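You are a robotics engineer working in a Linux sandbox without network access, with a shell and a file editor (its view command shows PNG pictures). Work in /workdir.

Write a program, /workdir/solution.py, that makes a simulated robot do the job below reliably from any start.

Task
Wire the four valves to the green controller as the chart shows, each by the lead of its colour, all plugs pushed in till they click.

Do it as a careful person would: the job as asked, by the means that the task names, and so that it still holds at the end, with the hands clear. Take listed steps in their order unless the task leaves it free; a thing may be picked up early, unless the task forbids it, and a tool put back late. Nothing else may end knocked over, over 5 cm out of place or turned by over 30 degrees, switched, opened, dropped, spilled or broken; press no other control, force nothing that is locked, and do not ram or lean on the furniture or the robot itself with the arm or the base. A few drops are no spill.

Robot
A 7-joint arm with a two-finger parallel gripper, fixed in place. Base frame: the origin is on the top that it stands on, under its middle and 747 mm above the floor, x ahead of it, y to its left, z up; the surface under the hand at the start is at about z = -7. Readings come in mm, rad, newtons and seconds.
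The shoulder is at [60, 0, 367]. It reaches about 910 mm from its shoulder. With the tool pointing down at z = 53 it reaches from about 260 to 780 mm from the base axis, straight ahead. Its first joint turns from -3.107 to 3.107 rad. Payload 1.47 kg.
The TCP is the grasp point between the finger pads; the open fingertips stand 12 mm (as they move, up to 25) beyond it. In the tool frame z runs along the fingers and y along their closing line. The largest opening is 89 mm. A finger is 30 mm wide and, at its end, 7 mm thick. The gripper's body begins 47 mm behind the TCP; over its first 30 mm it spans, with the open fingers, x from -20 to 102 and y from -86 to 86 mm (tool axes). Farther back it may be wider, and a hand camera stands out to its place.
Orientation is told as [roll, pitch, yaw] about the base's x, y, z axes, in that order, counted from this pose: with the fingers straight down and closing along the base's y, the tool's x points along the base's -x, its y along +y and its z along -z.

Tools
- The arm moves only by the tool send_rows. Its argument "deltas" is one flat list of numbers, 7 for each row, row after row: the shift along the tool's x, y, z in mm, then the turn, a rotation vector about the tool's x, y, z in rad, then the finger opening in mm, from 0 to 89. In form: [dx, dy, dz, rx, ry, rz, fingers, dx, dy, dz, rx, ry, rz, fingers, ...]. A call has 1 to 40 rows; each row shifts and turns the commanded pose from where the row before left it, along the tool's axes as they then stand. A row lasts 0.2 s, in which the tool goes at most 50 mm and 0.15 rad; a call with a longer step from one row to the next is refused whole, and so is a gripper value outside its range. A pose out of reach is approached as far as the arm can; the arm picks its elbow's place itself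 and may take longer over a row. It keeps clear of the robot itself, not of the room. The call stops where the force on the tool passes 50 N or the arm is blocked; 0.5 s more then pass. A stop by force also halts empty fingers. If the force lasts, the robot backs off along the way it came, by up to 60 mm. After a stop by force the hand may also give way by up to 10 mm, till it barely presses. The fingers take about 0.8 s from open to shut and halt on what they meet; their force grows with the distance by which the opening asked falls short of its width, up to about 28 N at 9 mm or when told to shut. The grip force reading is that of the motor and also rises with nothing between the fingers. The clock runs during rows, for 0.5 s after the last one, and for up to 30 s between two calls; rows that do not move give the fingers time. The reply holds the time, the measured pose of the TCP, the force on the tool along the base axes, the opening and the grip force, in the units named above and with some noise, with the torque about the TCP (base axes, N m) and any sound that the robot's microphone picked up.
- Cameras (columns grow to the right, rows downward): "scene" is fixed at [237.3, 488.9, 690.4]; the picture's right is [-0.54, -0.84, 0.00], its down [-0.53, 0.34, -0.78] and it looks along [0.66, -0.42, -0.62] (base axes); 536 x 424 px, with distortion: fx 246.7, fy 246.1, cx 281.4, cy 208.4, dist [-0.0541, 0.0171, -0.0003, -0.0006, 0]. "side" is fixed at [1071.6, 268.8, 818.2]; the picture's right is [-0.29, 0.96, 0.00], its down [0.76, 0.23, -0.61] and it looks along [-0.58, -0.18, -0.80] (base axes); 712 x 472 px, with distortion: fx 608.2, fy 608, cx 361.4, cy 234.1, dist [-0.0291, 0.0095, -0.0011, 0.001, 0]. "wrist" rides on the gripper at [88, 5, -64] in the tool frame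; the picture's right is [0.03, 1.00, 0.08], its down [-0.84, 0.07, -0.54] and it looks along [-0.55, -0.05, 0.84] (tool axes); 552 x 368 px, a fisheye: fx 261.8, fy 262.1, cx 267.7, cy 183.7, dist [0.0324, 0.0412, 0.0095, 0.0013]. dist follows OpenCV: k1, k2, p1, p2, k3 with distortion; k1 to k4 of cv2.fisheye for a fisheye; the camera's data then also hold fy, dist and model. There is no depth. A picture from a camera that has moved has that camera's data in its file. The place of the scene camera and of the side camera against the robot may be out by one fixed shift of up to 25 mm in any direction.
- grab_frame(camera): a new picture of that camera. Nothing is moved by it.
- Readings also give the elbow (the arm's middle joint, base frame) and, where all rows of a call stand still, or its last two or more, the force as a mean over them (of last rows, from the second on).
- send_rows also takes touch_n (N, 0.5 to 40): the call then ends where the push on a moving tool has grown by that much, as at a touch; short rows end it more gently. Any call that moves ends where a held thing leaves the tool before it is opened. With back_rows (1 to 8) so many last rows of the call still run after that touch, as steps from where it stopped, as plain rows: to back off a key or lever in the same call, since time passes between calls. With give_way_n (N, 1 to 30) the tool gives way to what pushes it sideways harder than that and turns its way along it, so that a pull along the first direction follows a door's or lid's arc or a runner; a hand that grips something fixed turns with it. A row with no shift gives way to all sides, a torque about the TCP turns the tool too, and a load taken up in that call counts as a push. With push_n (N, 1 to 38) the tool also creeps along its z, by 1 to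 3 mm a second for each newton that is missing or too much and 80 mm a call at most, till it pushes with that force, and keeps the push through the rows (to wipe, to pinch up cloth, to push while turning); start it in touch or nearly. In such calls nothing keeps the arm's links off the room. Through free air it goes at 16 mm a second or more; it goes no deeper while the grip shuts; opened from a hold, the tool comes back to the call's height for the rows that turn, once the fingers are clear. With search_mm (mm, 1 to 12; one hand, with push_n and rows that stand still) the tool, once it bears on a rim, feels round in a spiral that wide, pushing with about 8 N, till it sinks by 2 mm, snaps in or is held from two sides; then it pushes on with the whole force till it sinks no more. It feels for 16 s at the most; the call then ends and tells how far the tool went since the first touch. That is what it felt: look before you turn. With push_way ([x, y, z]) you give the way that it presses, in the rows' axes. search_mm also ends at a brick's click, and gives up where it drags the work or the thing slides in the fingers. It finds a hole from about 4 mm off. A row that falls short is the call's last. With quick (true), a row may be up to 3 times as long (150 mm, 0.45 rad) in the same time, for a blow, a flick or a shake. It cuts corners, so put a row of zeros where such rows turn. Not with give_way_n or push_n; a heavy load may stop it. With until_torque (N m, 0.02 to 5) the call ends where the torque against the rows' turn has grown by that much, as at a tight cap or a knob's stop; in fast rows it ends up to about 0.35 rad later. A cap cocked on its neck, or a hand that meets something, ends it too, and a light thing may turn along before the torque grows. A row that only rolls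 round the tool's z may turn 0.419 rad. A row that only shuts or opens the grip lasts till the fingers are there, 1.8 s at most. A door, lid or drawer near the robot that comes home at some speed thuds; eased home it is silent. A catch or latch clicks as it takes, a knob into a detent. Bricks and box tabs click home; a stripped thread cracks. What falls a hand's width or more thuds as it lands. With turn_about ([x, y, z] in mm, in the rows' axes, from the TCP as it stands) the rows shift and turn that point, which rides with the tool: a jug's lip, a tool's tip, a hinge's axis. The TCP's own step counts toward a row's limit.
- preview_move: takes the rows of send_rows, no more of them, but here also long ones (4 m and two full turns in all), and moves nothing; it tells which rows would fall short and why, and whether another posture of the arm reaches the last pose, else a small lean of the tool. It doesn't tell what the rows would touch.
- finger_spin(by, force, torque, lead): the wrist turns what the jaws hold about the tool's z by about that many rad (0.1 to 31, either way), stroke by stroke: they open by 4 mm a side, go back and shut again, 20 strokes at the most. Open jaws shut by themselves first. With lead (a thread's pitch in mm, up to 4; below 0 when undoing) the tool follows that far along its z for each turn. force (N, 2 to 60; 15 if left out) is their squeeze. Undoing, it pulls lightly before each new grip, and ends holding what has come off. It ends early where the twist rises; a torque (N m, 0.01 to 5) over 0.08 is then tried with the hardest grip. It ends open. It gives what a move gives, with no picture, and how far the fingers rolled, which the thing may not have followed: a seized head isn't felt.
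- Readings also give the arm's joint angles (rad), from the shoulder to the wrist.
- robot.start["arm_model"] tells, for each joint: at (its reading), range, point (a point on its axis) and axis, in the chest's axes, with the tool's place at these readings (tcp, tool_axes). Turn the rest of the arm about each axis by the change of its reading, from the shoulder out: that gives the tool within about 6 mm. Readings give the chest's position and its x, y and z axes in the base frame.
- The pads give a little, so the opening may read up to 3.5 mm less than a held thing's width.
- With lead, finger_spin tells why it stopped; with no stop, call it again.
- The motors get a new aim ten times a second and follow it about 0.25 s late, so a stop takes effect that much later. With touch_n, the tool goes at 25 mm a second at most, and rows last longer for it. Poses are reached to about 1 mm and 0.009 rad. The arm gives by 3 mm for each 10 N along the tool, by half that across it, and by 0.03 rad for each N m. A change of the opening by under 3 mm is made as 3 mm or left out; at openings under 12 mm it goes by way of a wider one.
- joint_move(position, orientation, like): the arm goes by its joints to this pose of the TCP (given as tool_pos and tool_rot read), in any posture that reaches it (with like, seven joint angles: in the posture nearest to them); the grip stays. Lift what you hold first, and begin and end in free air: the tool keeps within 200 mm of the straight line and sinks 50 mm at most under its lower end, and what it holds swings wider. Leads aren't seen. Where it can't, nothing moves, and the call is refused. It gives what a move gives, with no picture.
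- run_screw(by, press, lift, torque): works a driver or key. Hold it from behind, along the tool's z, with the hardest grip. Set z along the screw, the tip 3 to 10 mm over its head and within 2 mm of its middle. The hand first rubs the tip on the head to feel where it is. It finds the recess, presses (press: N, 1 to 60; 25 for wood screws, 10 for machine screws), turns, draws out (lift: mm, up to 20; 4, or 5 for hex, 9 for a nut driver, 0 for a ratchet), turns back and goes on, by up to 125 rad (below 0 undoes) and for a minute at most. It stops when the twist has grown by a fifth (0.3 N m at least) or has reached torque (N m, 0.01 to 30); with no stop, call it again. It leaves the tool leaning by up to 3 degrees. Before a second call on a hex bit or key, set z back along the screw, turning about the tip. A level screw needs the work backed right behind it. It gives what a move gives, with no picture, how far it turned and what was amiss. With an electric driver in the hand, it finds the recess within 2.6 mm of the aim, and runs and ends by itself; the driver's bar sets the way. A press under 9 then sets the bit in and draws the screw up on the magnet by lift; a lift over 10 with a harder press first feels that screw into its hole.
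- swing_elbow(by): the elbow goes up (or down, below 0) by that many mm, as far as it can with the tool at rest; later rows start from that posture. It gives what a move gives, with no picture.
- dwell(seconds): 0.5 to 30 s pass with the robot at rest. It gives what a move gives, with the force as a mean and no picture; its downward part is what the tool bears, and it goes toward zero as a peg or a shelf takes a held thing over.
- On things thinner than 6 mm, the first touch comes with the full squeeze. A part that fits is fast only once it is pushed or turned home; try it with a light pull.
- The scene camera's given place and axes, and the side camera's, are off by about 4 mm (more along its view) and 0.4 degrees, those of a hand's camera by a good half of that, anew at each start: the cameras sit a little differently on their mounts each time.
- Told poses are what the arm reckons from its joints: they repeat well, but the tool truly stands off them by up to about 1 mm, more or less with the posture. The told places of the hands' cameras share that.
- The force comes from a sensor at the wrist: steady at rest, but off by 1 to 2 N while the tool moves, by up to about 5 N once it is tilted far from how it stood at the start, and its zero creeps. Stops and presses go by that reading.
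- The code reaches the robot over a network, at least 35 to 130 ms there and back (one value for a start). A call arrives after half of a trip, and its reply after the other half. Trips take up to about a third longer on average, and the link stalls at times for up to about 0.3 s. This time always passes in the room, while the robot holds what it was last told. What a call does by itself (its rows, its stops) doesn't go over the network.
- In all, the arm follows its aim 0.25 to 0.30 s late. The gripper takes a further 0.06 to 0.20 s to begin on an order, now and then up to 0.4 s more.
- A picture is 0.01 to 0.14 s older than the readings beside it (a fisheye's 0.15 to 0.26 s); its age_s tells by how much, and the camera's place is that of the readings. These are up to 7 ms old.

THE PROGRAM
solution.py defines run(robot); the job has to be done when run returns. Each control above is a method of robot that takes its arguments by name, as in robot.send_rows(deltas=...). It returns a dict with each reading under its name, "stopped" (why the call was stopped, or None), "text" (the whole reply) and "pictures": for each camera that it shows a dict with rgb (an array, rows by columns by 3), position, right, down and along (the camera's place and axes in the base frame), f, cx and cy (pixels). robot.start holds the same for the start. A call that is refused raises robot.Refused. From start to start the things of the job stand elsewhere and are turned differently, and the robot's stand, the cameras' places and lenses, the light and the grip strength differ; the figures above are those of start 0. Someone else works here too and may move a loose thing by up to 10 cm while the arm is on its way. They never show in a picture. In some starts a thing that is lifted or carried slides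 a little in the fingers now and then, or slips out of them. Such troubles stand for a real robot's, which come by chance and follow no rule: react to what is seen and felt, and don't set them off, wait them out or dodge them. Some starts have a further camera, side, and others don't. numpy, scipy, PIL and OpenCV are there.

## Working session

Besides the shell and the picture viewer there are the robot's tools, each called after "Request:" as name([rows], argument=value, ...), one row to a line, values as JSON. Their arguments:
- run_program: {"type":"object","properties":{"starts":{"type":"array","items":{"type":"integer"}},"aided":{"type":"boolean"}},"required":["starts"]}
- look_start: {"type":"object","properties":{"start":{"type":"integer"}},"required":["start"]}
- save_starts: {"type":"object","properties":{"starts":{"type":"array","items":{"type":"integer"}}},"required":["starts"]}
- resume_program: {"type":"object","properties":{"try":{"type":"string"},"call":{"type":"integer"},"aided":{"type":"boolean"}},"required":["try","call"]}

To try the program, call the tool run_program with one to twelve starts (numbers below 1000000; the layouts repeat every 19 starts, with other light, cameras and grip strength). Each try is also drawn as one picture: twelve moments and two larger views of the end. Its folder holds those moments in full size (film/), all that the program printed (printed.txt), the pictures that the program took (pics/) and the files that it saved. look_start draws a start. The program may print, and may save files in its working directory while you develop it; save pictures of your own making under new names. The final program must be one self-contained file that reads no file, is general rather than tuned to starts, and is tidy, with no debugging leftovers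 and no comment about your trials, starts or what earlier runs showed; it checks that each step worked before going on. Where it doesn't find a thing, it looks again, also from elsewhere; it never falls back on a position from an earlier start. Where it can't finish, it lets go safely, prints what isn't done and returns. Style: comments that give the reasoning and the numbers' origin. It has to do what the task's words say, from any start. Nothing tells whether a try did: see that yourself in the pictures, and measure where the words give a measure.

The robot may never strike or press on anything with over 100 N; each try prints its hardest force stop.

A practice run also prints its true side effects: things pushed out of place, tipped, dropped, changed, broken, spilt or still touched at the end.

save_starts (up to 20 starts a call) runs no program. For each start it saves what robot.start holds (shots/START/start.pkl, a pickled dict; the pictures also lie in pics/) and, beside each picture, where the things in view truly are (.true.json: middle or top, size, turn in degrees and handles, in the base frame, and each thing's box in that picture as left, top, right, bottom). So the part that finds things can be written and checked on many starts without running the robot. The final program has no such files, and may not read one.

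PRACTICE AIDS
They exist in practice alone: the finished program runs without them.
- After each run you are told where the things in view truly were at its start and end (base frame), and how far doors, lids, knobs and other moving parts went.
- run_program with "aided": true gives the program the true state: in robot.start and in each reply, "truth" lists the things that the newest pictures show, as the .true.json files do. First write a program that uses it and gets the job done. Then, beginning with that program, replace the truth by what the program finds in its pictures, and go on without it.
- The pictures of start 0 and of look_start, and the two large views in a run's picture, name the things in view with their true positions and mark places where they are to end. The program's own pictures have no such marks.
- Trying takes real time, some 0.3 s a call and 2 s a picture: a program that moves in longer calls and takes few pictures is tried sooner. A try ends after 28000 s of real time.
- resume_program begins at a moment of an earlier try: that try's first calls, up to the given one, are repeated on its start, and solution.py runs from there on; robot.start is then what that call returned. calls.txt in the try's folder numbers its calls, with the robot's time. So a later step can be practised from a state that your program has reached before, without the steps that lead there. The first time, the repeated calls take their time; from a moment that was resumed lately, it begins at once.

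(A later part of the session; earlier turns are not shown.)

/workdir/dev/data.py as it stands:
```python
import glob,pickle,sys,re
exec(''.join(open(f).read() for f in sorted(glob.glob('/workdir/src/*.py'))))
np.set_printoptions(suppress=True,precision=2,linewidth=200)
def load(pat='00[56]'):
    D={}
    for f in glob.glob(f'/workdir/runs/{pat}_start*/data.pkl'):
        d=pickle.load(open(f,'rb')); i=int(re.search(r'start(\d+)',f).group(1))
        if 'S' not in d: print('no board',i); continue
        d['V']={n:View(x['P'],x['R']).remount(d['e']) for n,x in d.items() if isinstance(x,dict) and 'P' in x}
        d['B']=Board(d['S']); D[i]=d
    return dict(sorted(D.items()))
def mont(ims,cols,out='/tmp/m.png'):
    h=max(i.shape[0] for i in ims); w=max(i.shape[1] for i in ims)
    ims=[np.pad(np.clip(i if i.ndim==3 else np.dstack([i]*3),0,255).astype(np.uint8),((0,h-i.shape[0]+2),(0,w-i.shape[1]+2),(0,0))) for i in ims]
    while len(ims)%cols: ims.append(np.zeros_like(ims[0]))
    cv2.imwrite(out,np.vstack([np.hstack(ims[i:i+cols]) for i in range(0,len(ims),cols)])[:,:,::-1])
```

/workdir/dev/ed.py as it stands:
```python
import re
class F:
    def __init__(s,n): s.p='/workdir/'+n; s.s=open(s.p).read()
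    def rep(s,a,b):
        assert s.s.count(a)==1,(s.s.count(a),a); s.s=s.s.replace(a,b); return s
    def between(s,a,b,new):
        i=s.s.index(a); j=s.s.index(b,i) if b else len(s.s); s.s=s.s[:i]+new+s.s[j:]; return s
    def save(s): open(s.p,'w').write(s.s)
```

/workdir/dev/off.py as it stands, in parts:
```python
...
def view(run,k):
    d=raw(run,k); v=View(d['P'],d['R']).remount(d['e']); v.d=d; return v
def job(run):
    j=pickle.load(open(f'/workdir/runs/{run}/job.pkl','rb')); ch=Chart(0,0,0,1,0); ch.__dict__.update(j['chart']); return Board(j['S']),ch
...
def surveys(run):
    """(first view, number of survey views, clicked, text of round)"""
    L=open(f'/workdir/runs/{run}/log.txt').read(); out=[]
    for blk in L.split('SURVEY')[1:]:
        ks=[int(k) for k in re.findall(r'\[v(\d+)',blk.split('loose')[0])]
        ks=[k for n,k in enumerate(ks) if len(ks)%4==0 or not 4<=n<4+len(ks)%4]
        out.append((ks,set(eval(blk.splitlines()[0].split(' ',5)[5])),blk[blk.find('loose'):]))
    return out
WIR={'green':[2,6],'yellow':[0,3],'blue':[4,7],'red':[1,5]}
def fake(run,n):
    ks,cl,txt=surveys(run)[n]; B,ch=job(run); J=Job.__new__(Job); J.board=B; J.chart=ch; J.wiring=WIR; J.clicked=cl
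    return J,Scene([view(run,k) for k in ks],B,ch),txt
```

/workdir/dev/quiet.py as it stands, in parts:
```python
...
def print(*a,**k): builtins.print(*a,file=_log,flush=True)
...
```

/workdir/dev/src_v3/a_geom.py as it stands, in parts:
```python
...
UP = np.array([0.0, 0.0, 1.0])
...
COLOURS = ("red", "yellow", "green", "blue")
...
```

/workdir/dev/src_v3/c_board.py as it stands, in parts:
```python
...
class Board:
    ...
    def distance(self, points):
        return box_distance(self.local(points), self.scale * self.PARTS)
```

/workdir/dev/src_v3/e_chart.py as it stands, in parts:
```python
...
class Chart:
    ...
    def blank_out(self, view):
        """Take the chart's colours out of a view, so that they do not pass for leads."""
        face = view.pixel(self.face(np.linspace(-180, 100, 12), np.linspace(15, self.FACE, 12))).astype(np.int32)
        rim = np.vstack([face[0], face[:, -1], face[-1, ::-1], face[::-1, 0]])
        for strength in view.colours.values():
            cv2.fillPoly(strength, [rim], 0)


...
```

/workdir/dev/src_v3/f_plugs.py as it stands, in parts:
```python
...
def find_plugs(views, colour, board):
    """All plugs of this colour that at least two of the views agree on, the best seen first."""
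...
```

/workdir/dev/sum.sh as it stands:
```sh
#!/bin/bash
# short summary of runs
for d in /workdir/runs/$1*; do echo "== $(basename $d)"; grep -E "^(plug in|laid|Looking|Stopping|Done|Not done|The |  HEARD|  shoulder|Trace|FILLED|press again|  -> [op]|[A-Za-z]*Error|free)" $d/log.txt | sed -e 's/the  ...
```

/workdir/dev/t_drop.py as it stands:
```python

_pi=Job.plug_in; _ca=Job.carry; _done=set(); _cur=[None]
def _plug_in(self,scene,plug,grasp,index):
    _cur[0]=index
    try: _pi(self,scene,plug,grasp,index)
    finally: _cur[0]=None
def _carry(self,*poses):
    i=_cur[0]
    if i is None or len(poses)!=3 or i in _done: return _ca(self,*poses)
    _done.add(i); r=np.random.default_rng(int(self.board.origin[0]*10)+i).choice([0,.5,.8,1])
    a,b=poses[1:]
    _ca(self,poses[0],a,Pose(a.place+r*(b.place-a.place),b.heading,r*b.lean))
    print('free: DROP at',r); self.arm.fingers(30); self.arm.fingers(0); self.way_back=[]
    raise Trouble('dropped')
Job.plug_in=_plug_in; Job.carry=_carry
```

View /tmp/m.png

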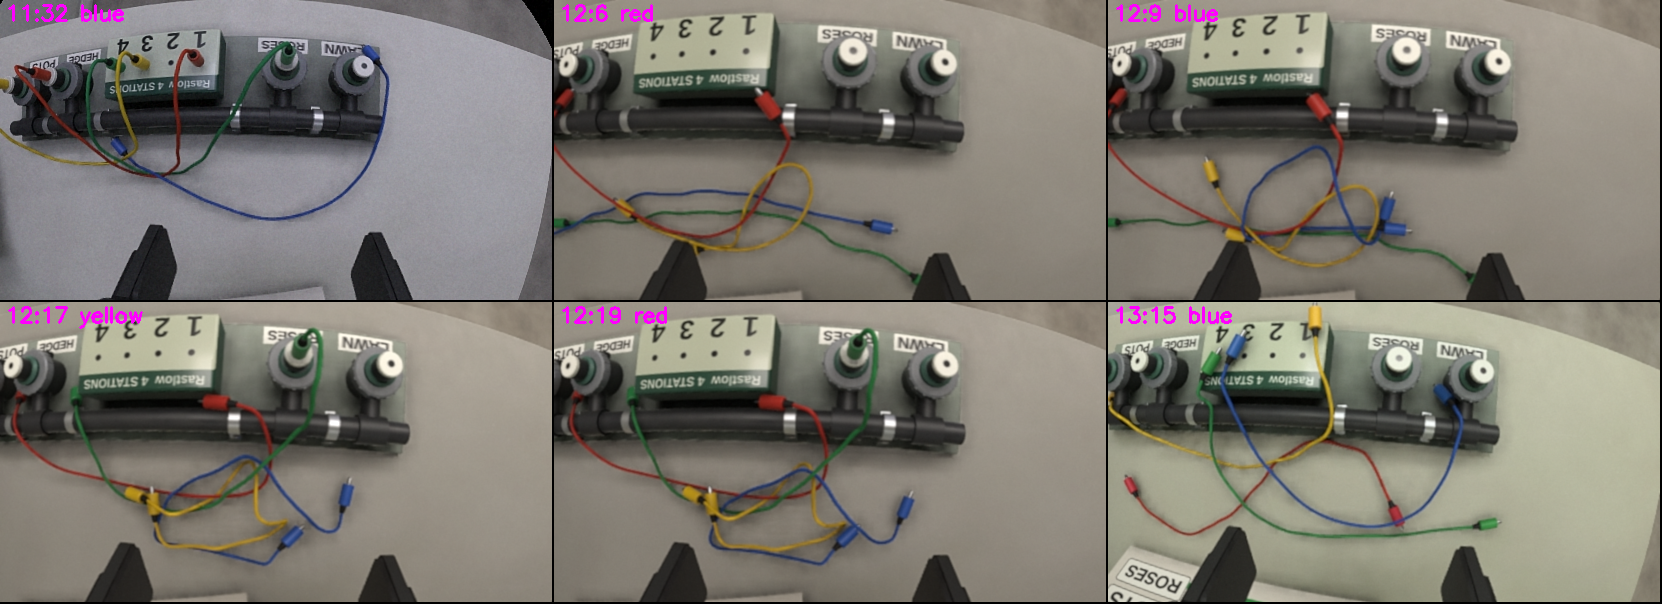

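```bash
cd /workdir
cd dev; cat > t1.py <<'EOF'
from off import *
for n,(ks,cl,txt) in enumerate(surveys('012_start11')):
    if 'on the rim' in txt:
        L=txt.splitlines(); print('\n'.join(l[:120] for i,l in enumerate(L) if 'push' not in l or '->' in L[i+1] or ('did not click' in txt and 'part way' in ''.join(L[i:i+8]) and 'shoulder' not in ''.join(L[:i]))))
print()
ims=[]
for n,(ks,cl,txt) in enumerate(surveys('012_start12')[:5]):
    print('\n'.join(l[:170] for l in txt.splitlines() if re.match(r'loose|lay|laid|  closed|plug in',l)))
    ims.append(view('012_start12',ks[3]).rgb[:300])
mont(ims,3)
EOF
python3 t1.py
```

```text
loose {'r': [(325, -65, 5, 176), (867, -86, 5, -6)], 'y': [(599, -128, 5, -10), (195, 143, 5, 83)], 'g': [(337, -130, 5,
plug in yellow 3 [ 599. -128.    5.] [ 592. -127.   -2.] [-10.  57.] 26 1
  approach [ 592. -127.   -2.] [-10.  57.] 26 1
    [v59 call 319]
  closed [ 594. -127.   -2.] [-8. 57.] 26 1 -0.0 13.9
    [v60 call 328] true yellow plug [-2.7  0.3 30.5] tilt 95
  in hand [-0.29  0.   -0.46] 13.9 centre [-4.21  0.   30.92]
    [v61 call 334] true yellow plug [-2.3  0.4 29.9] tilt 9
  in hand [0.25 0.   0.38] 13.6 centre [-3.96  0.   31.3 ]
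   push [0.06 0.61 7.95] [-2.11 -0.88 12.11] 13.6 
  -> on the rim
   push [0.76 1.   0.05] [-1.9  -0.21 19.83] 13.6 
  -> home
loose {'r': [(325, -65, 5, 175), (867, -86, 5, -2)], 'y': [(270, -57, 5, 138)], 'g': [(333, -120, 5, 167)], 'b': [(299, 
plug in yellow 0 [270. -57.   5.] [277. -64.  -2.] [138.  50.] 26 -1
  approach [277. -64.  -2.] [138.  50.] 26 -1
    [v121 call 656]
  closed [278. -65.  -2.] [135.  50.] 26 -1 -0.2 13.9
    [v122 call 665] true yellow plug [ 1.5 -0.8 30.9] tilt 101
  in hand [0.13 0.   0.16] 13.9 centre [-1.11  0.   32.66]
    [v123 call 671] true yellow plug [ 1.7  0.2 31. ] tilt 12
  in hand [-0.03  0.   -0.03] 13.9 centre [-1.14  0.   32.63]
   push [0.23 0.72 7.71] [-1.68 -1.81 13.34] 13.9 
  -> on the rim
   push [-0.27  0.71  7.91] [-1.29 -1.52 10.86] 13.9 
  -> on the rim
   push [0.53 0.44 7.51] [-1.44 -1.11 10.78] 13.9 
  -> on the rim
   push [0.53 0.49 7.31] [-1.91 -1.25 11.42] 13.9 
  -> on the rim
   push [0.33 1.76 0.51] [-1.27 -0.23  9.91] 13.6 
   push [0.33 1.86 0.51] [-0.47 -0.11 12.93] 13.6 
   push [0.43 2.06 0.31] [-1.17 -0.9  19.54] 13.9 
   push [0.93 3.26 0.31] [-1.31  0.56 22.38] 13.6 
   push [ 1.13  4.06 -0.09] [-1.49  1.47 24.57] 13.6 
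   push [ 1.23  6.46 -1.79] [-1.15  3.37 25.99] 13.6 
   push [ 0.93  7.46 -2.99] [-0.14  5.14 25.54] 13.6 
  -> part way
  shoulder
   push [ 0.11  0.25 -2.28] [ 0.   -0.15 -0.08] 5.3 
  -> part way
  shoulder
   push [ 0.71  0.25 -2.58] [-0.05 -0.07 -0.05] 6.8 
  -> part way
Looking again: the plug did not click.
loose {'r': [(325, -65, 5, 175), (867, -86, 5, -2)], 'y': [(263, -81, 5, 152)], 'g': [(333, -121, 5, 167)], 'b': [(299, 
plug in yellow 0 [263. -81.   5.] [269. -85.  -2.] [152.  57.] 26 1
  approach [269. -85.  -2.] [152.  57.] 26 1
    [v141 call 829]
  closed [270. -85.  -2.] [154.  57.] 26 1 0.1 13.9
    [v142 call 838] true yellow plug [-2.8 -0.2 30.1] tilt 95
  in hand [0.11 0.   0.17] 13.9 centre [-3.98  0.   31.1 ]
    [v143 call 844] true yellow plug [-2.4  0.1 30.1] tilt 8
  in hand [-0.3   0.   -0.46] 13.6 centre [-4.27  0.   30.65]
   push [0.59 0.78 8.  ] [-0.57 -0.62 13.23] 13.6 
  -> on the rim
   push [ 0.19  1.37 -0.5 ] [-1.07 -0.1  20.1 ] 13.6 
  -> home

loose {'r': [(704, 45, 3, -17), (209, -39, 3, -109)], 'y': [(291, 37, 3, -172), (833, 88, 3, 6)], 'g': [(244, -35, 3, -173), (782, -36, 3, -31)], 'b': [(303, -52, 3, -171
plug in yellow 3 [833.  88.   3.] [821.  87.  -4.] [ 6. 43.] 21 1
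  closed [820.  87.  -4.] [ 4. 43.] 21 1 -0.4 14.5
loose {'r': [(706, 45, 3, -22), (208, -39, 3, -113)], 'y': [(499, -8, 3, 166), (301, 3, 3, -149)], 'g': [(243, -35, 3, -173), (782, -37, 3, -31)], 'b': [(303, -52, 3, -17
lay? yellow 18 True
  closed [548. -17.  -4.] [175.  25.] 16 -1 -0.1 3.2
laid out [394.  31. 200.]
loose {'r': [(705, 46, 3, -17), (208, -39, 3, -115)], 'y': [(363, 44, 5, 134), (304, 1, 3, -149)], 'g': [(243, -33, 3, -169), (783, -36, 3, -31)], 'b': [(711, 27, 3, -14)
lay? yellow 18 False
  closed [357.  33.  -4.] [215.  25.] 16 -1 0.0 3.2
laid out [374. -51. 200.]
loose {'r': [(707, 49, 3, -6), (194, -41, 3, -119)], 'y': [(382, 13, 3, 127), (399, -8, 3, 18)], 'g': [(243, -34, 3, -168), (783, -36, 3, -31)], 'b': [(713, 31, 3, -6), (
lay? yellow 5 False
  closed [348. -40.  -4.] [28.  0.] 16 1 0.0 2.9
laid out [553. -15. 200.]
loose {'r': [(705, 51, 3, -20), (197, -38, 3, -140)], 'y': [(382, 13, 3, 129), (518, -18, 3, -171)], 'g': [(243, -34, 3, -169), (782, -36, 3, -30)], 'b': [(714, 32, 3, -4
plug in red 1 [197. -38.   3.] [204. -32.  -4.] [220.  50.] 26 -1
  closed [205. -31.  -4.] [221.  50.] 26 -1 0.5 14.8
```

View /tmp/m.png

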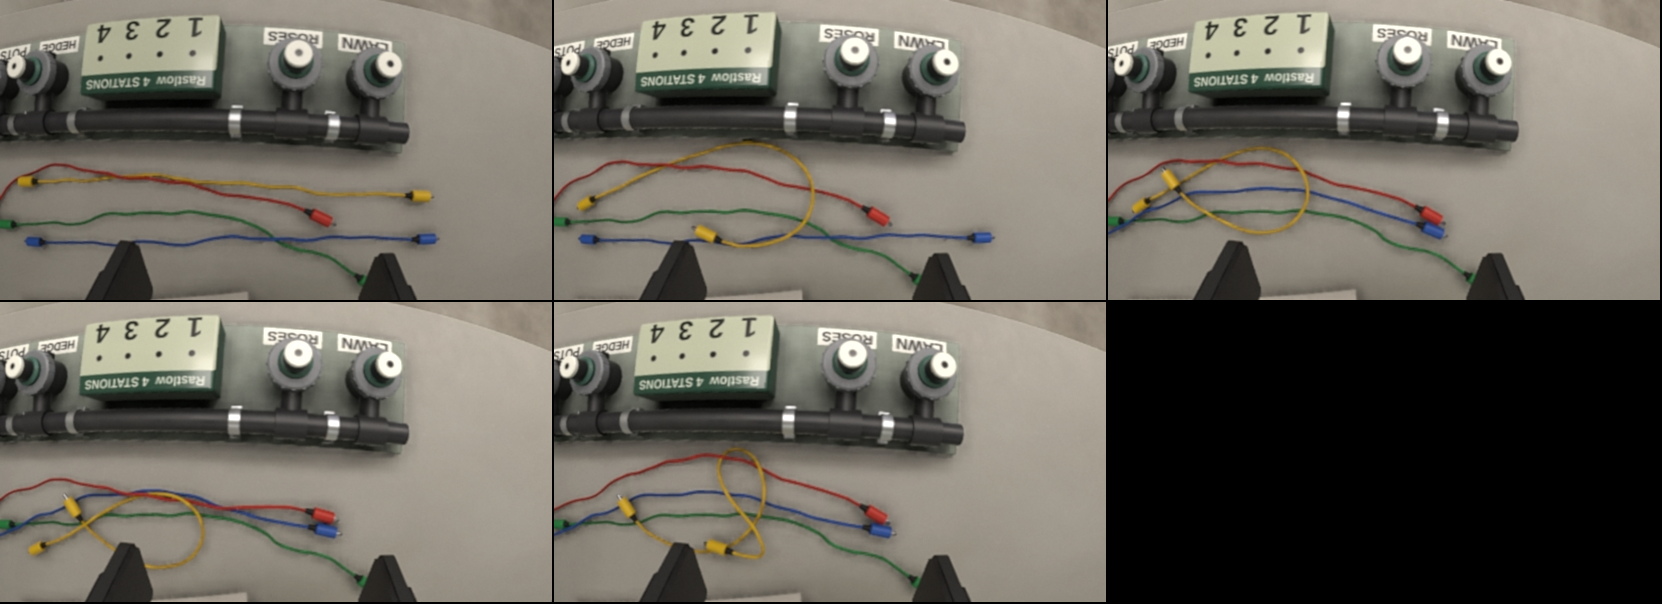

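```bash
cd /workdir/dev; cat > evalplug2.py <<'EOF'
from off import *
from collections import Counter
import multiprocessing as mp
def one(r):
    B,ch=job(r); out=[]; seen=set()
    for n,(ks,cl,txt) in enumerate(surveys(r)):
        V=[view(r,k) for k in ks]
        T={(t['name'].split()[0],tuple(np.round(np.array(t['centre'])/3))):t for v in V for t in v.d['truth'] if 'plug' in t['name']}
        if frozenset(T) in seen or len(cl)==7 and "'y': [], 'g': [], 'b': []" in txt: continue
        seen.add(frozenset(T))
        for v in V: ch.blank_out(v)
        for c in COLOURS:
            Ts=[np.array(t['centre']) for (cc,_),t in T.items() if cc==c]
            Ts=[t for i,t in enumerate(Ts) if all(np.linalg.norm(t-u)>6 for u in Ts[:i])]
            seat=lambda p,d:min(np.linalg.norm(p-B.sockets[i]-10*UP) for i in WIR[c])<d
            P=[p for p in find_plugs(V,c,B) if not seat(p.middle,20)]; Ts=[t for t in Ts if not seat(t,6)]
            for p in P:
                t=min(Ts,key=lambda t:np.linalg.norm(t-p.middle),default=np.zeros(3)); d=t-p.middle; on=bool(B.distance(p.middle)<12)
                kind='false' if np.linalg.norm(d)>20 else 'ok' if np.linalg.norm(d-4.6*p.way+1.5*UP)<4 else 'flip' if np.linalg.norm(d+4.6*p.way+1.5*UP)<4 else 'poor'
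                out.append((kind,on,r,n,c,p.middle,p.way,d,len(V)))
            for t in Ts:
                if not any(np.linalg.norm(t-p.middle)<=20 for p in P): out.append(('miss',bool(B.distance(t)<12),r,n,c,t,0,0,len(V)))
    return out
if __name__=='__main__':
    R=sorted(x.split('/')[-1] for x in glob.glob(f'/workdir/runs/{sys.argv[1]}_start*'))
    O=sum(mp.Pool(2).map(one,R,1),[]); pickle.dump(O,open('/tmp/O.pkl','wb'))
    print(sorted(Counter(o[:2] for o in O).items()))
    G={}
    for o in O:
        if o[0]!='ok':
            k=next((k for k in G if k[:3]==(o[0],o[2],o[4]) and np.linalg.norm(np.array(k[3])-o[5])<12),(o[0],o[2],o[4],tuple(o[5])))
            G.setdefault(k,[]).append(o)
    for k in sorted(G):
        o=G[k][0]; print(k[0],'B' if o[1] else ' ',k[1][:3],k[1][9:],k[2][0],[x[3] for x in G[k]][:4],len(G[k]),o[5].round(),np.round(o[7]) if k[0]=='poor' else '',o[8])
EOF
time python3 evalplug2.py '01[12]'
```

```text
[(('false', False), 36), (('false', True), 119), (('flip', False), 1), (('miss', False), 31), (('miss', True), 23), (('ok', False), 660), (('ok', True), 60), (('poor', False), 35), (('poor', True), 24)]
false B 011 1 r [6] 1 [610. 122.   3.]  8
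false B 011 2 g [5, 11] 2 [279. 115.  56.]  4
false B 011 2 g [11] 1 [356. 112.  45.]  8
false   011 2 g [11] 1 [494.  26. 110.]  8
false B 011 2 g [5, 11] 2 [653.  83.  55.]  4
false B 011 7 g [14] 1 [237. 158.  41.]  8
false B 011 7 g [14] 1 [339. 159.  69.]  8
false   011 7 g [14] 1 [406. 141.  69.]  8
false B 011 7 g [14] 1 [606. 195.  51.]  8
false B 011 7 g [14] 1 [746. 239.  11.]  8
false B 011 9 g [0, 1, 2, 3] 11 [260. 166.  42.]  8
false B 011 9 g [0, 1, 2, 4] 9 [342. 177.  38.]  8
false B 011 9 g [9, 12] 2 [460. 150.  39.]  8
false B 011 9 g [9] 1 [626. 206.  47.]  8
false   011 9 g [11] 1 [627. 182. 119.]  4
false B 011 9 g [0, 1, 2, 3] 10 [633. 213.  37.]  8
false B 011 9 g [0, 1, 2, 3] 9 [711. 219.  43.]  8
false B 011 9 y [12] 1 [430. 236.  17.]  8
false B 011 9 y [8] 1 [528. 157.  46.]  8
false B 012 11 g [21] 1 [462.  66.  43.]  8
false B 012 11 g [24] 1 [751. 105.   1.]  4
false   012 12 b [8] 1 [559.  28.  13.]  8
false   012 12 b [9] 1 [618.  17.  -2.]  8
false   012 12 b [8] 1 [633.  27.  16.]  8
false   012 12 b [8] 1 [673.  27.   6.]  8
false B 012 12 b [12] 1 [718. 144.  38.]  8
false B 012 12 g [14] 1 [419. 157.  25.]  8
false B 012 12 g [13] 1 [419. 149.  37.]  8
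false B 012 12 g [15, 17, 19, 20] 5 [644. 210.  45.]  8
false B 012 12 r [7, 8, 9, 10] 5 [607. 126.  35.]  8
false B 012 12 r [28] 1 [608. 153.  49.]  8
false B 012 12 r [16, 17, 18, 19] 10 [616. 160.  42.]  8
false B 012 12 r [22, 23, 25, 26] 4 [623. 167.  32.]  8
false   012 12 y [3] 1 [399.  -8.   1.]  4
false   012 12 y [9, 10] 2 [504. -18.   7.]  8
false   012 12 y [28, 29, 30] 3 [509.  27.  10.]  8
false   012 12 y [11] 1 [514.  -7.   4.]  8
false   012 12 y [8] 1 [529. -17.  10.]  8
false   012 12 y [6, 9] 2 [531. -20.  -2.]  8
false   012 12 y [29, 30] 2 [536.  22.  40.]  8
false   012 12 y [16] 1 [541.  66.  68.]  8
false   012 12 y [5] 1 [543. -17.   1.]  8
false   012 12 y [28] 1 [545.  21.  14.]  8
false   012 12 y [4, 15] 2 [556.  29.  18.]  4
false   012 12 y [4, 5] 2 [559.  15.   1.]  4
false   012 12 y [13] 1 [581. -12.   5.]  8
false   012 12 y [14] 1 [594.  -6.   4.]  8
false   012 12 y [16] 1 [596.  47.  10.]  8
false   012 12 y [12] 1 [604.   4.   8.]  8
false   012 12 y [17, 18] 2 [625.  74.  47.]  8
false   012 12 y [20] 1 [657.  34.  32.]  8
false   012 12 y [16] 1 [659.  89.  48.]  8
false   012 12 y [16] 1 [678.  37.  23.]  8
false   012 12 y [16] 1 [699.  41.   9.]  8
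false B 012 13 g [4, 11, 12] 3 [282. 115.  61.]  8
false B 012 13 g [5, 9, 10, 11] 8 [447.  90.  63.]  8
false B 012 13 g [2, 3, 4, 5] 6 [665. 107.  60.]  8
false B 012 13 g [9, 10, 12, 13] 5 [673. 113.  49.]  8
false B 012 13 g [0, 1, 2, 3] 13 [758. 108.  56.]  4
flip   011 1 g [2] 1 [ 186. -101.    0.]  4
miss   012 12 b [9, 10] 2 [654.  53.   3.]  8
miss   012 12 b [9, 10, 28, 30] 4 [671.  24.   3.]  8
miss B 012 12 r [5, 6, 7, 8] 7 [270. 149.  20.]  8
miss   012 12 y [6] 1 [473. -34.   3.]  8
miss   012 12 y [17, 18, 19, 20] 11 [475.  44.   5.]  8
miss   012 12 y [7] 1 [478. -23.   3.]  8
miss   012 12 y [17, 18, 19, 20] 11 [501.  41.   6.]  8
miss   012 12 y [16] 1 [518.  57.   4.]  8
miss B 012 13 g [5, 9, 10, 11] 8 [467. 118.  67.]  8
miss B 012 13 y [5, 9, 10, 11] 8 [247.  97.  24.]  8
poor   011 1 g [3, 5] 2 [ 186. -101.    1.] [ 2. -0.  3.] 4
poor   011 2 g [0] 1 [ 820. -144.   10.] [ 5. -1. -6.] 4
poor   011 5 r [2] 1 [182.  50.   5.] [-2.  0.  2.] 4
poor   011 7 g [0, 1, 2, 4] 4 [226. -53.   2.] [-4. -2.  3.] 4
poor   011 7 g [3] 1 [235. -50.  15.] [-14.  -6. -10.] 4
poor B 012 11 b [32] 1 [419.  15.   4.] [0. 1. 1.] 4
poor   012 11 b [32] 1 [426.  12.  22.] [ -7.   4. -17.] 4
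poor B 012 11 b [32] 1 [780. 117.  11.] [-4. -4.  7.] 4
poor   012 11 y [12] 1 [179. 146.   4.] [1. 1. 1.] 8
poor B 012 11 y [6] 1 [230. 155.  12.] [ 7. -1.  6.] 8
poor   012 12 b [18, 29] 2 [671.  19.  11.] [ 5.  4. -6.] 8
poor   012 12 b [14] 1 [714.  83.   4.] [-11.  -3.  -1.] 8
poor   012 12 b [14] 1 [722.  21.  12.] [ 0.  4. -8.] 8
poor   012 12 g [1] 1 [243. -35.   1.] [-3. -1.  2.] 4
poor B 012 12 g [11, 15, 16, 17] 10 [375. 160.  19.] [ 2.  1. -1.] 8
poor   012 12 g [12, 13, 14, 20] 7 [386. 166.  18.] [-2.  1.  1.] 8
poor B 012 12 r [17, 18, 19, 20] 14 [298. 155.  29.] [ -5.   9. -11.] 8
poor B 012 12 r [12, 13, 14, 15] 6 [571. 156.  46.] [-3.  2. -5.] 8
poor   012 12 y [8] 1 [490.  -4.  16.] [ -8.  -9. -13.] 8
poor   012 13 b [0] 1 [247. -90.  17.] [-15.  -8. -10.] 4
poor   012 13 r [15] 1 [686. -58.   9.] [ 5. -9. -2.] 8
real	1m2.192s
user	2m1.166s
sys	0m0.799s
```

```bash
cd /workdir && ls && ls dev && wc -l src/*.py && cat build.sh
```

```text
__pycache__
build.sh
dev
pics
runs
shots
solution.py
src
start0
base.py
collect1.py
collect2.py
data.py
debug.py
ed.py
evalplug.py
evalplug2.py
mont.py
off.py
old_arm.py
plan_all.py
pushes.py
quiet.py
src_v3
sum.sh
t1.py
t2.py
t3.py
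t_blue.py
t_drop.py
x.py
  156 src/a_geom.py
   87 src/b_arm.py
  116 src/c_board.py
   28 src/d_colour.py
  122 src/e_chart.py
  144 src/f_plugs.py
  190 src/g_plan.py
  407 src/h_job.py
 1250 total
#!/bin/bash
cd /workdir; cat src/*.py "$@" > solution.py; python3 -m py_compile solution.py
```

```bash
cd /workdir && cat src/a_geom.py src/b_arm.py
```

```text
"""Wire four valves to the controller as the chart shows.

The sockets face up and the plugs lie flat, so each plug has to be turned by a
right angle.  The hand takes it leaning far forward over its cord and then
leans back until the pin points down.  All measuring is done with the wrist
camera, whose mounting error is worked out from views of the eight sockets.

Lengths are in mm, forces in N, angles in rad; places are in the base frame.
"""
import itertools
from dataclasses import dataclass, replace

import cv2
import numpy as np
from scipy import ndimage
from scipy.optimize import least_squares, linear_sum_assignment
from scipy.spatial import cKDTree
from scipy.spatial.transform import Rotation

deg = np.radians
UP = np.array([0.0, 0.0, 1.0])
FLAT = 1 - UP                               # times a vector, its level part
FINGERS_DOWN = np.diag([-1.0, 1.0, -1.0])   # the tool's axes at roll = pitch = yaw = 0
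COLOURS = ("red", "yellow", "green", "blue")


class Trouble(Exception):
    """A step did not have the effect that it should have had."""


# ---------------------------------------------------------------- geometry

def unit(v):
    v = np.asarray(v, float)
    return v / np.linalg.norm(v, axis=-1, keepdims=True)


def level(heading):
    """The level unit vector with this heading."""
    return np.array([np.cos(heading), np.sin(heading), 0.0])


def heading_of(v):
    return float(np.arctan2(v[1], v[0]))


def wrap(angle):
    return (angle + np.pi) % (2 * np.pi) - np.pi


def rotation(vector):
    return cv2.Rodrigues(np.asarray(vector, float))[0]


def turn_of(matrix):
    return Rotation.from_matrix(matrix).as_rotvec()


@dataclass
class Pose:
    """The TCP's place, with the camera towards `heading` and the fingers leaning that way from straight down."""
    place: np.ndarray
    heading: float   # not wrapped, so that it also tells which way round the wrist turns
    lean: float

    @property
    def axes(self):
        ahead = level(self.heading)
        z = ahead * np.sin(self.lean) - UP * np.cos(self.lean)
        x = ahead * np.cos(self.lean) + UP * np.sin(self.lean)
        return np.column_stack([x, np.cross(z, x), z])

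    def shifted(self, by):
        return Pose(self.place + by, self.heading, self.lean)

    def steps_to(self, goal, mm, rad):
        """Even steps to another pose, none longer than given."""
        shift, turn, tip = goal.place - self.place, goal.heading - self.heading, goal.lean - self.lean
        count = int(np.ceil(max(np.linalg.norm(shift) / mm, np.hypot(turn, tip) / rad, 1)))
        return [Pose(self.place + part * shift, self.heading + part * turn, self.lean + part * tip)
                for part in np.arange(1, count + 1) / count]


def steps_through(poses, mm, rad):
    return [step for pose, goal in zip(poses, poses[1:]) for step in pose.steps_to(goal, mm, rad)]


def box_distance(points, boxes):
    """The distance of points from the nearest of some boxes, each given by its lowest and highest corner."""
    return np.min([np.linalg.norm(points - np.clip(points, low, high), axis=-1) for low, high in boxes], axis=0)


def grid(origin, across, along, cols, rows):
    """Points of a plane, laid out like the pixels of a picture."""
    return origin + cols[None, :, None] * across + rows[:, None, None] * along


def meet(origins, rays):
    """The point nearest to all rays, and its largest distance from one."""
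    across = [np.eye(3) - np.outer(r, r) for r in rays]
    point = np.linalg.lstsq(sum(across), sum(a @ o for a, o in zip(across, origins)), rcond=None)[0]
    return point, max(np.linalg.norm(a @ (point - o)) for a, o in zip(across, origins))


class View:
    """A wrist picture with the fisheye camera that took it."""

    def __init__(self, picture, tool_axes):
        self.rgb = np.asarray(picture["rgb"], np.float32)
        self.colours, self.brightness = colour_strengths(self.rgb)
        self.tool_axes = tool_axes
        self.told_origin = np.array(picture["position"], float)
        self.told_axes = np.column_stack([picture["right"], picture["down"], picture["along"]])
        self.origin, self.axes = self.told_origin, self.told_axes
        self.focal = np.array([picture["f"], picture["fy"]], float)
        self.middle = np.array([picture["cx"], picture["cy"]]) - 0.5   # counted from the first pixel's middle
        self.dist = np.array(picture["dist"], float)

    def remount(self, error):
        """Correct the told pose by the mounting error: a shift and a turn in the tool frame."""
        self.origin = self.told_origin + self.tool_axes @ error[:3]
        self.axes = rotation(self.tool_axes @ error[3:]) @ self.told_axes
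        return self

    def _bend(self, angle):
        return angle * np.polyval([*self.dist[::-1], 1.0], angle * angle)

    def pixel(self, points):
        local = (np.asarray(points, float) - self.origin) @ self.axes
        radius = np.hypot(local[..., 0], local[..., 1]) + 1e-9
        scale = self._bend(np.arctan2(radius, local[..., 2])) / radius
        return self.middle + self.focal * local[..., :2] * scale[..., None]

    def ray(self, pixels):
        flat = (np.asarray(pixels, float) - self.middle) / self.focal
        radius = np.linalg.norm(flat, axis=-1, keepdims=True) + 1e-9
        angles = np.linspace(0.0, 1.5, 600)
        angle = np.interp(radius, self._bend(angles), angles)
        return np.concatenate([flat / radius * np.sin(angle), np.cos(angle)], -1) @ self.axes.T

    def at_height(self, pixels, z):
        ray = self.ray(pixels)
        return self.origin + ray * ((z - self.origin[2]) / ray[..., 2])[..., None]

    def shows(self, points, margin=3):
        pixel = self.pixel(points)
        size = np.array(self.rgb.shape[1::-1])
        return np.all((pixel >= margin) & (pixel <= size - 1 - margin), axis=-1)

    def sample(self, points, image=None):
        """The picture (or an image made from it) at a grid of points in the room."""
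        pixel = self.pixel(points).astype(np.float32)
        image = self.rgb if image is None else image
        return cv2.remap(image, pixel[..., 0], pixel[..., 1], cv2.INTER_LINEAR)


# --------------------------------------------------------------------- arm

ROW_MM, ROW_RAD, ROWS_A_CALL = 45.0, 0.13, 40   # just inside the limits of send_rows
OPEN = 89.0


class Arm:
    """Moves to poses given in the base frame, and keeps the newest readings."""

    def __init__(self, robot):
        self.robot = robot
        self.mount_error = np.zeros(6)
        self.opening = OPEN
        self.clicks = 0
        self.pose = Pose(np.zeros(3), 0.0, 0.0)
        self._read(robot.start)

    def _read(self, reply, way=()):
        self.reply = reply
        self.place = np.array(reply["tool_pos"], float)
        self.axes = Rotation.from_euler("xyz", reply["tool_rot"]).as_matrix() @ FINGERS_DOWN
        self.force = np.array(reply.get("mean force", reply["ft_force"]), float)
        self.width = float(reply["gripper_width"])
        self.joints = np.array(reply["joint angles"], float)
        self.heard = " ".join(line for line in reply["text"].splitlines() if line.startswith("heard"))
        self.clicks += "snap" in self.heard or "click" in self.heard
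        near = min(way, key=lambda pose: np.abs(pose.axes - self.axes).sum(), default=self.pose).heading
        heading = near + wrap(heading_of(np.cross(UP, self.axes[:, 1])) - near)
        self.pose = Pose(self.place, heading, np.arctan2(self.axes[2, 0], -self.axes[2, 2]))

    def _rows(self, way):
        rows, place, axes = [], self.place, self.axes
        askew = turn_of(self.pose.axes.T @ axes)   # any sideways tilt is taken out bit by bit
        for pose in way:
            askew = askew * max(0.0, 1 - 0.015 / (np.linalg.norm(askew) + 1e-9))
            goal = pose.axes @ rotation(askew)
            rows.append([*(axes.T @ (pose.place - place)), *turn_of(axes.T @ goal), self.opening])
            place, axes = pose.place, goal
        return rows

    def _send(self, rows, way=(), touch=None):
        rows = rows + [[0.0] * 6 + [self.opening]] * 2   # the arm lags; two still rows also give a mean force
        options = {} if touch is None else {"touch_n": float(touch)}
        for first in range(0, len(rows), ROWS_A_CALL):
            deltas = np.ravel(rows[first:first + ROWS_A_CALL]).tolist()
            self._read(self.robot.send_rows(deltas=deltas, **options), way)
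            if self.reply["stopped"]:
                return False
        return True

    def feel(self, *poses, touch=None, step=ROW_MM):
        """Go through these poses.  False where a touch or anything else stopped the tool."""
        way = steps_through([self.pose, *poses], step, ROW_RAD)
        return self._send(self._rows(way), way, touch)

    def go(self, *poses, **how):
        if not self.feel(*poses, **how) or np.linalg.norm(self.place - poses[-1].place) > 10:
            raise Trouble(f"the hand did not get through ({self.reply['stopped']})")

    def nudge(self, shift):
        """Shift the commanded place, which under load is not the measured one."""
        self._send([[*(self.axes.T @ shift), 0.0, 0.0, 0.0, self.opening]])

    def fingers(self, opening):
        self.opening = min(float(opening), OPEN)
        self.nudge(np.zeros(3))

    def can_go(self, *poses):
        """The preview is asked in rows as fine as it takes: in long ones it may find a posture that the arm misses."""
        ways = (steps_through([self.pose, *poses], ROW_MM * times, ROW_RAD * times) for times in itertools.count(1))
        rows = self._rows(next(way for way in ways if len(way) <= ROWS_A_CALL))
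        return "would fall short" not in self.robot.preview_move(deltas=np.ravel(rows).tolist())["text"]

    def swing(self, pose, like):
        """Go by the joints into the posture nearest to `like`."""
        angles = Rotation.from_matrix(pose.axes @ FINGERS_DOWN).as_euler("xyz")
        try:
            self._read(self.robot.joint_move(position=pose.place.tolist(), orientation=angles.tolist(), like=like), [pose])
        except self.robot.Refused:
            self.go(pose)

    def look(self):
        self._read(self.robot.dwell(seconds=0.5))   # a picture is up to 0.26 s old, and the arm sways a little
        picture = self.robot.grab_frame(camera="wrist")["pictures"]["wrist"]
        return View(picture, self.axes).remount(self.mount_error)
```

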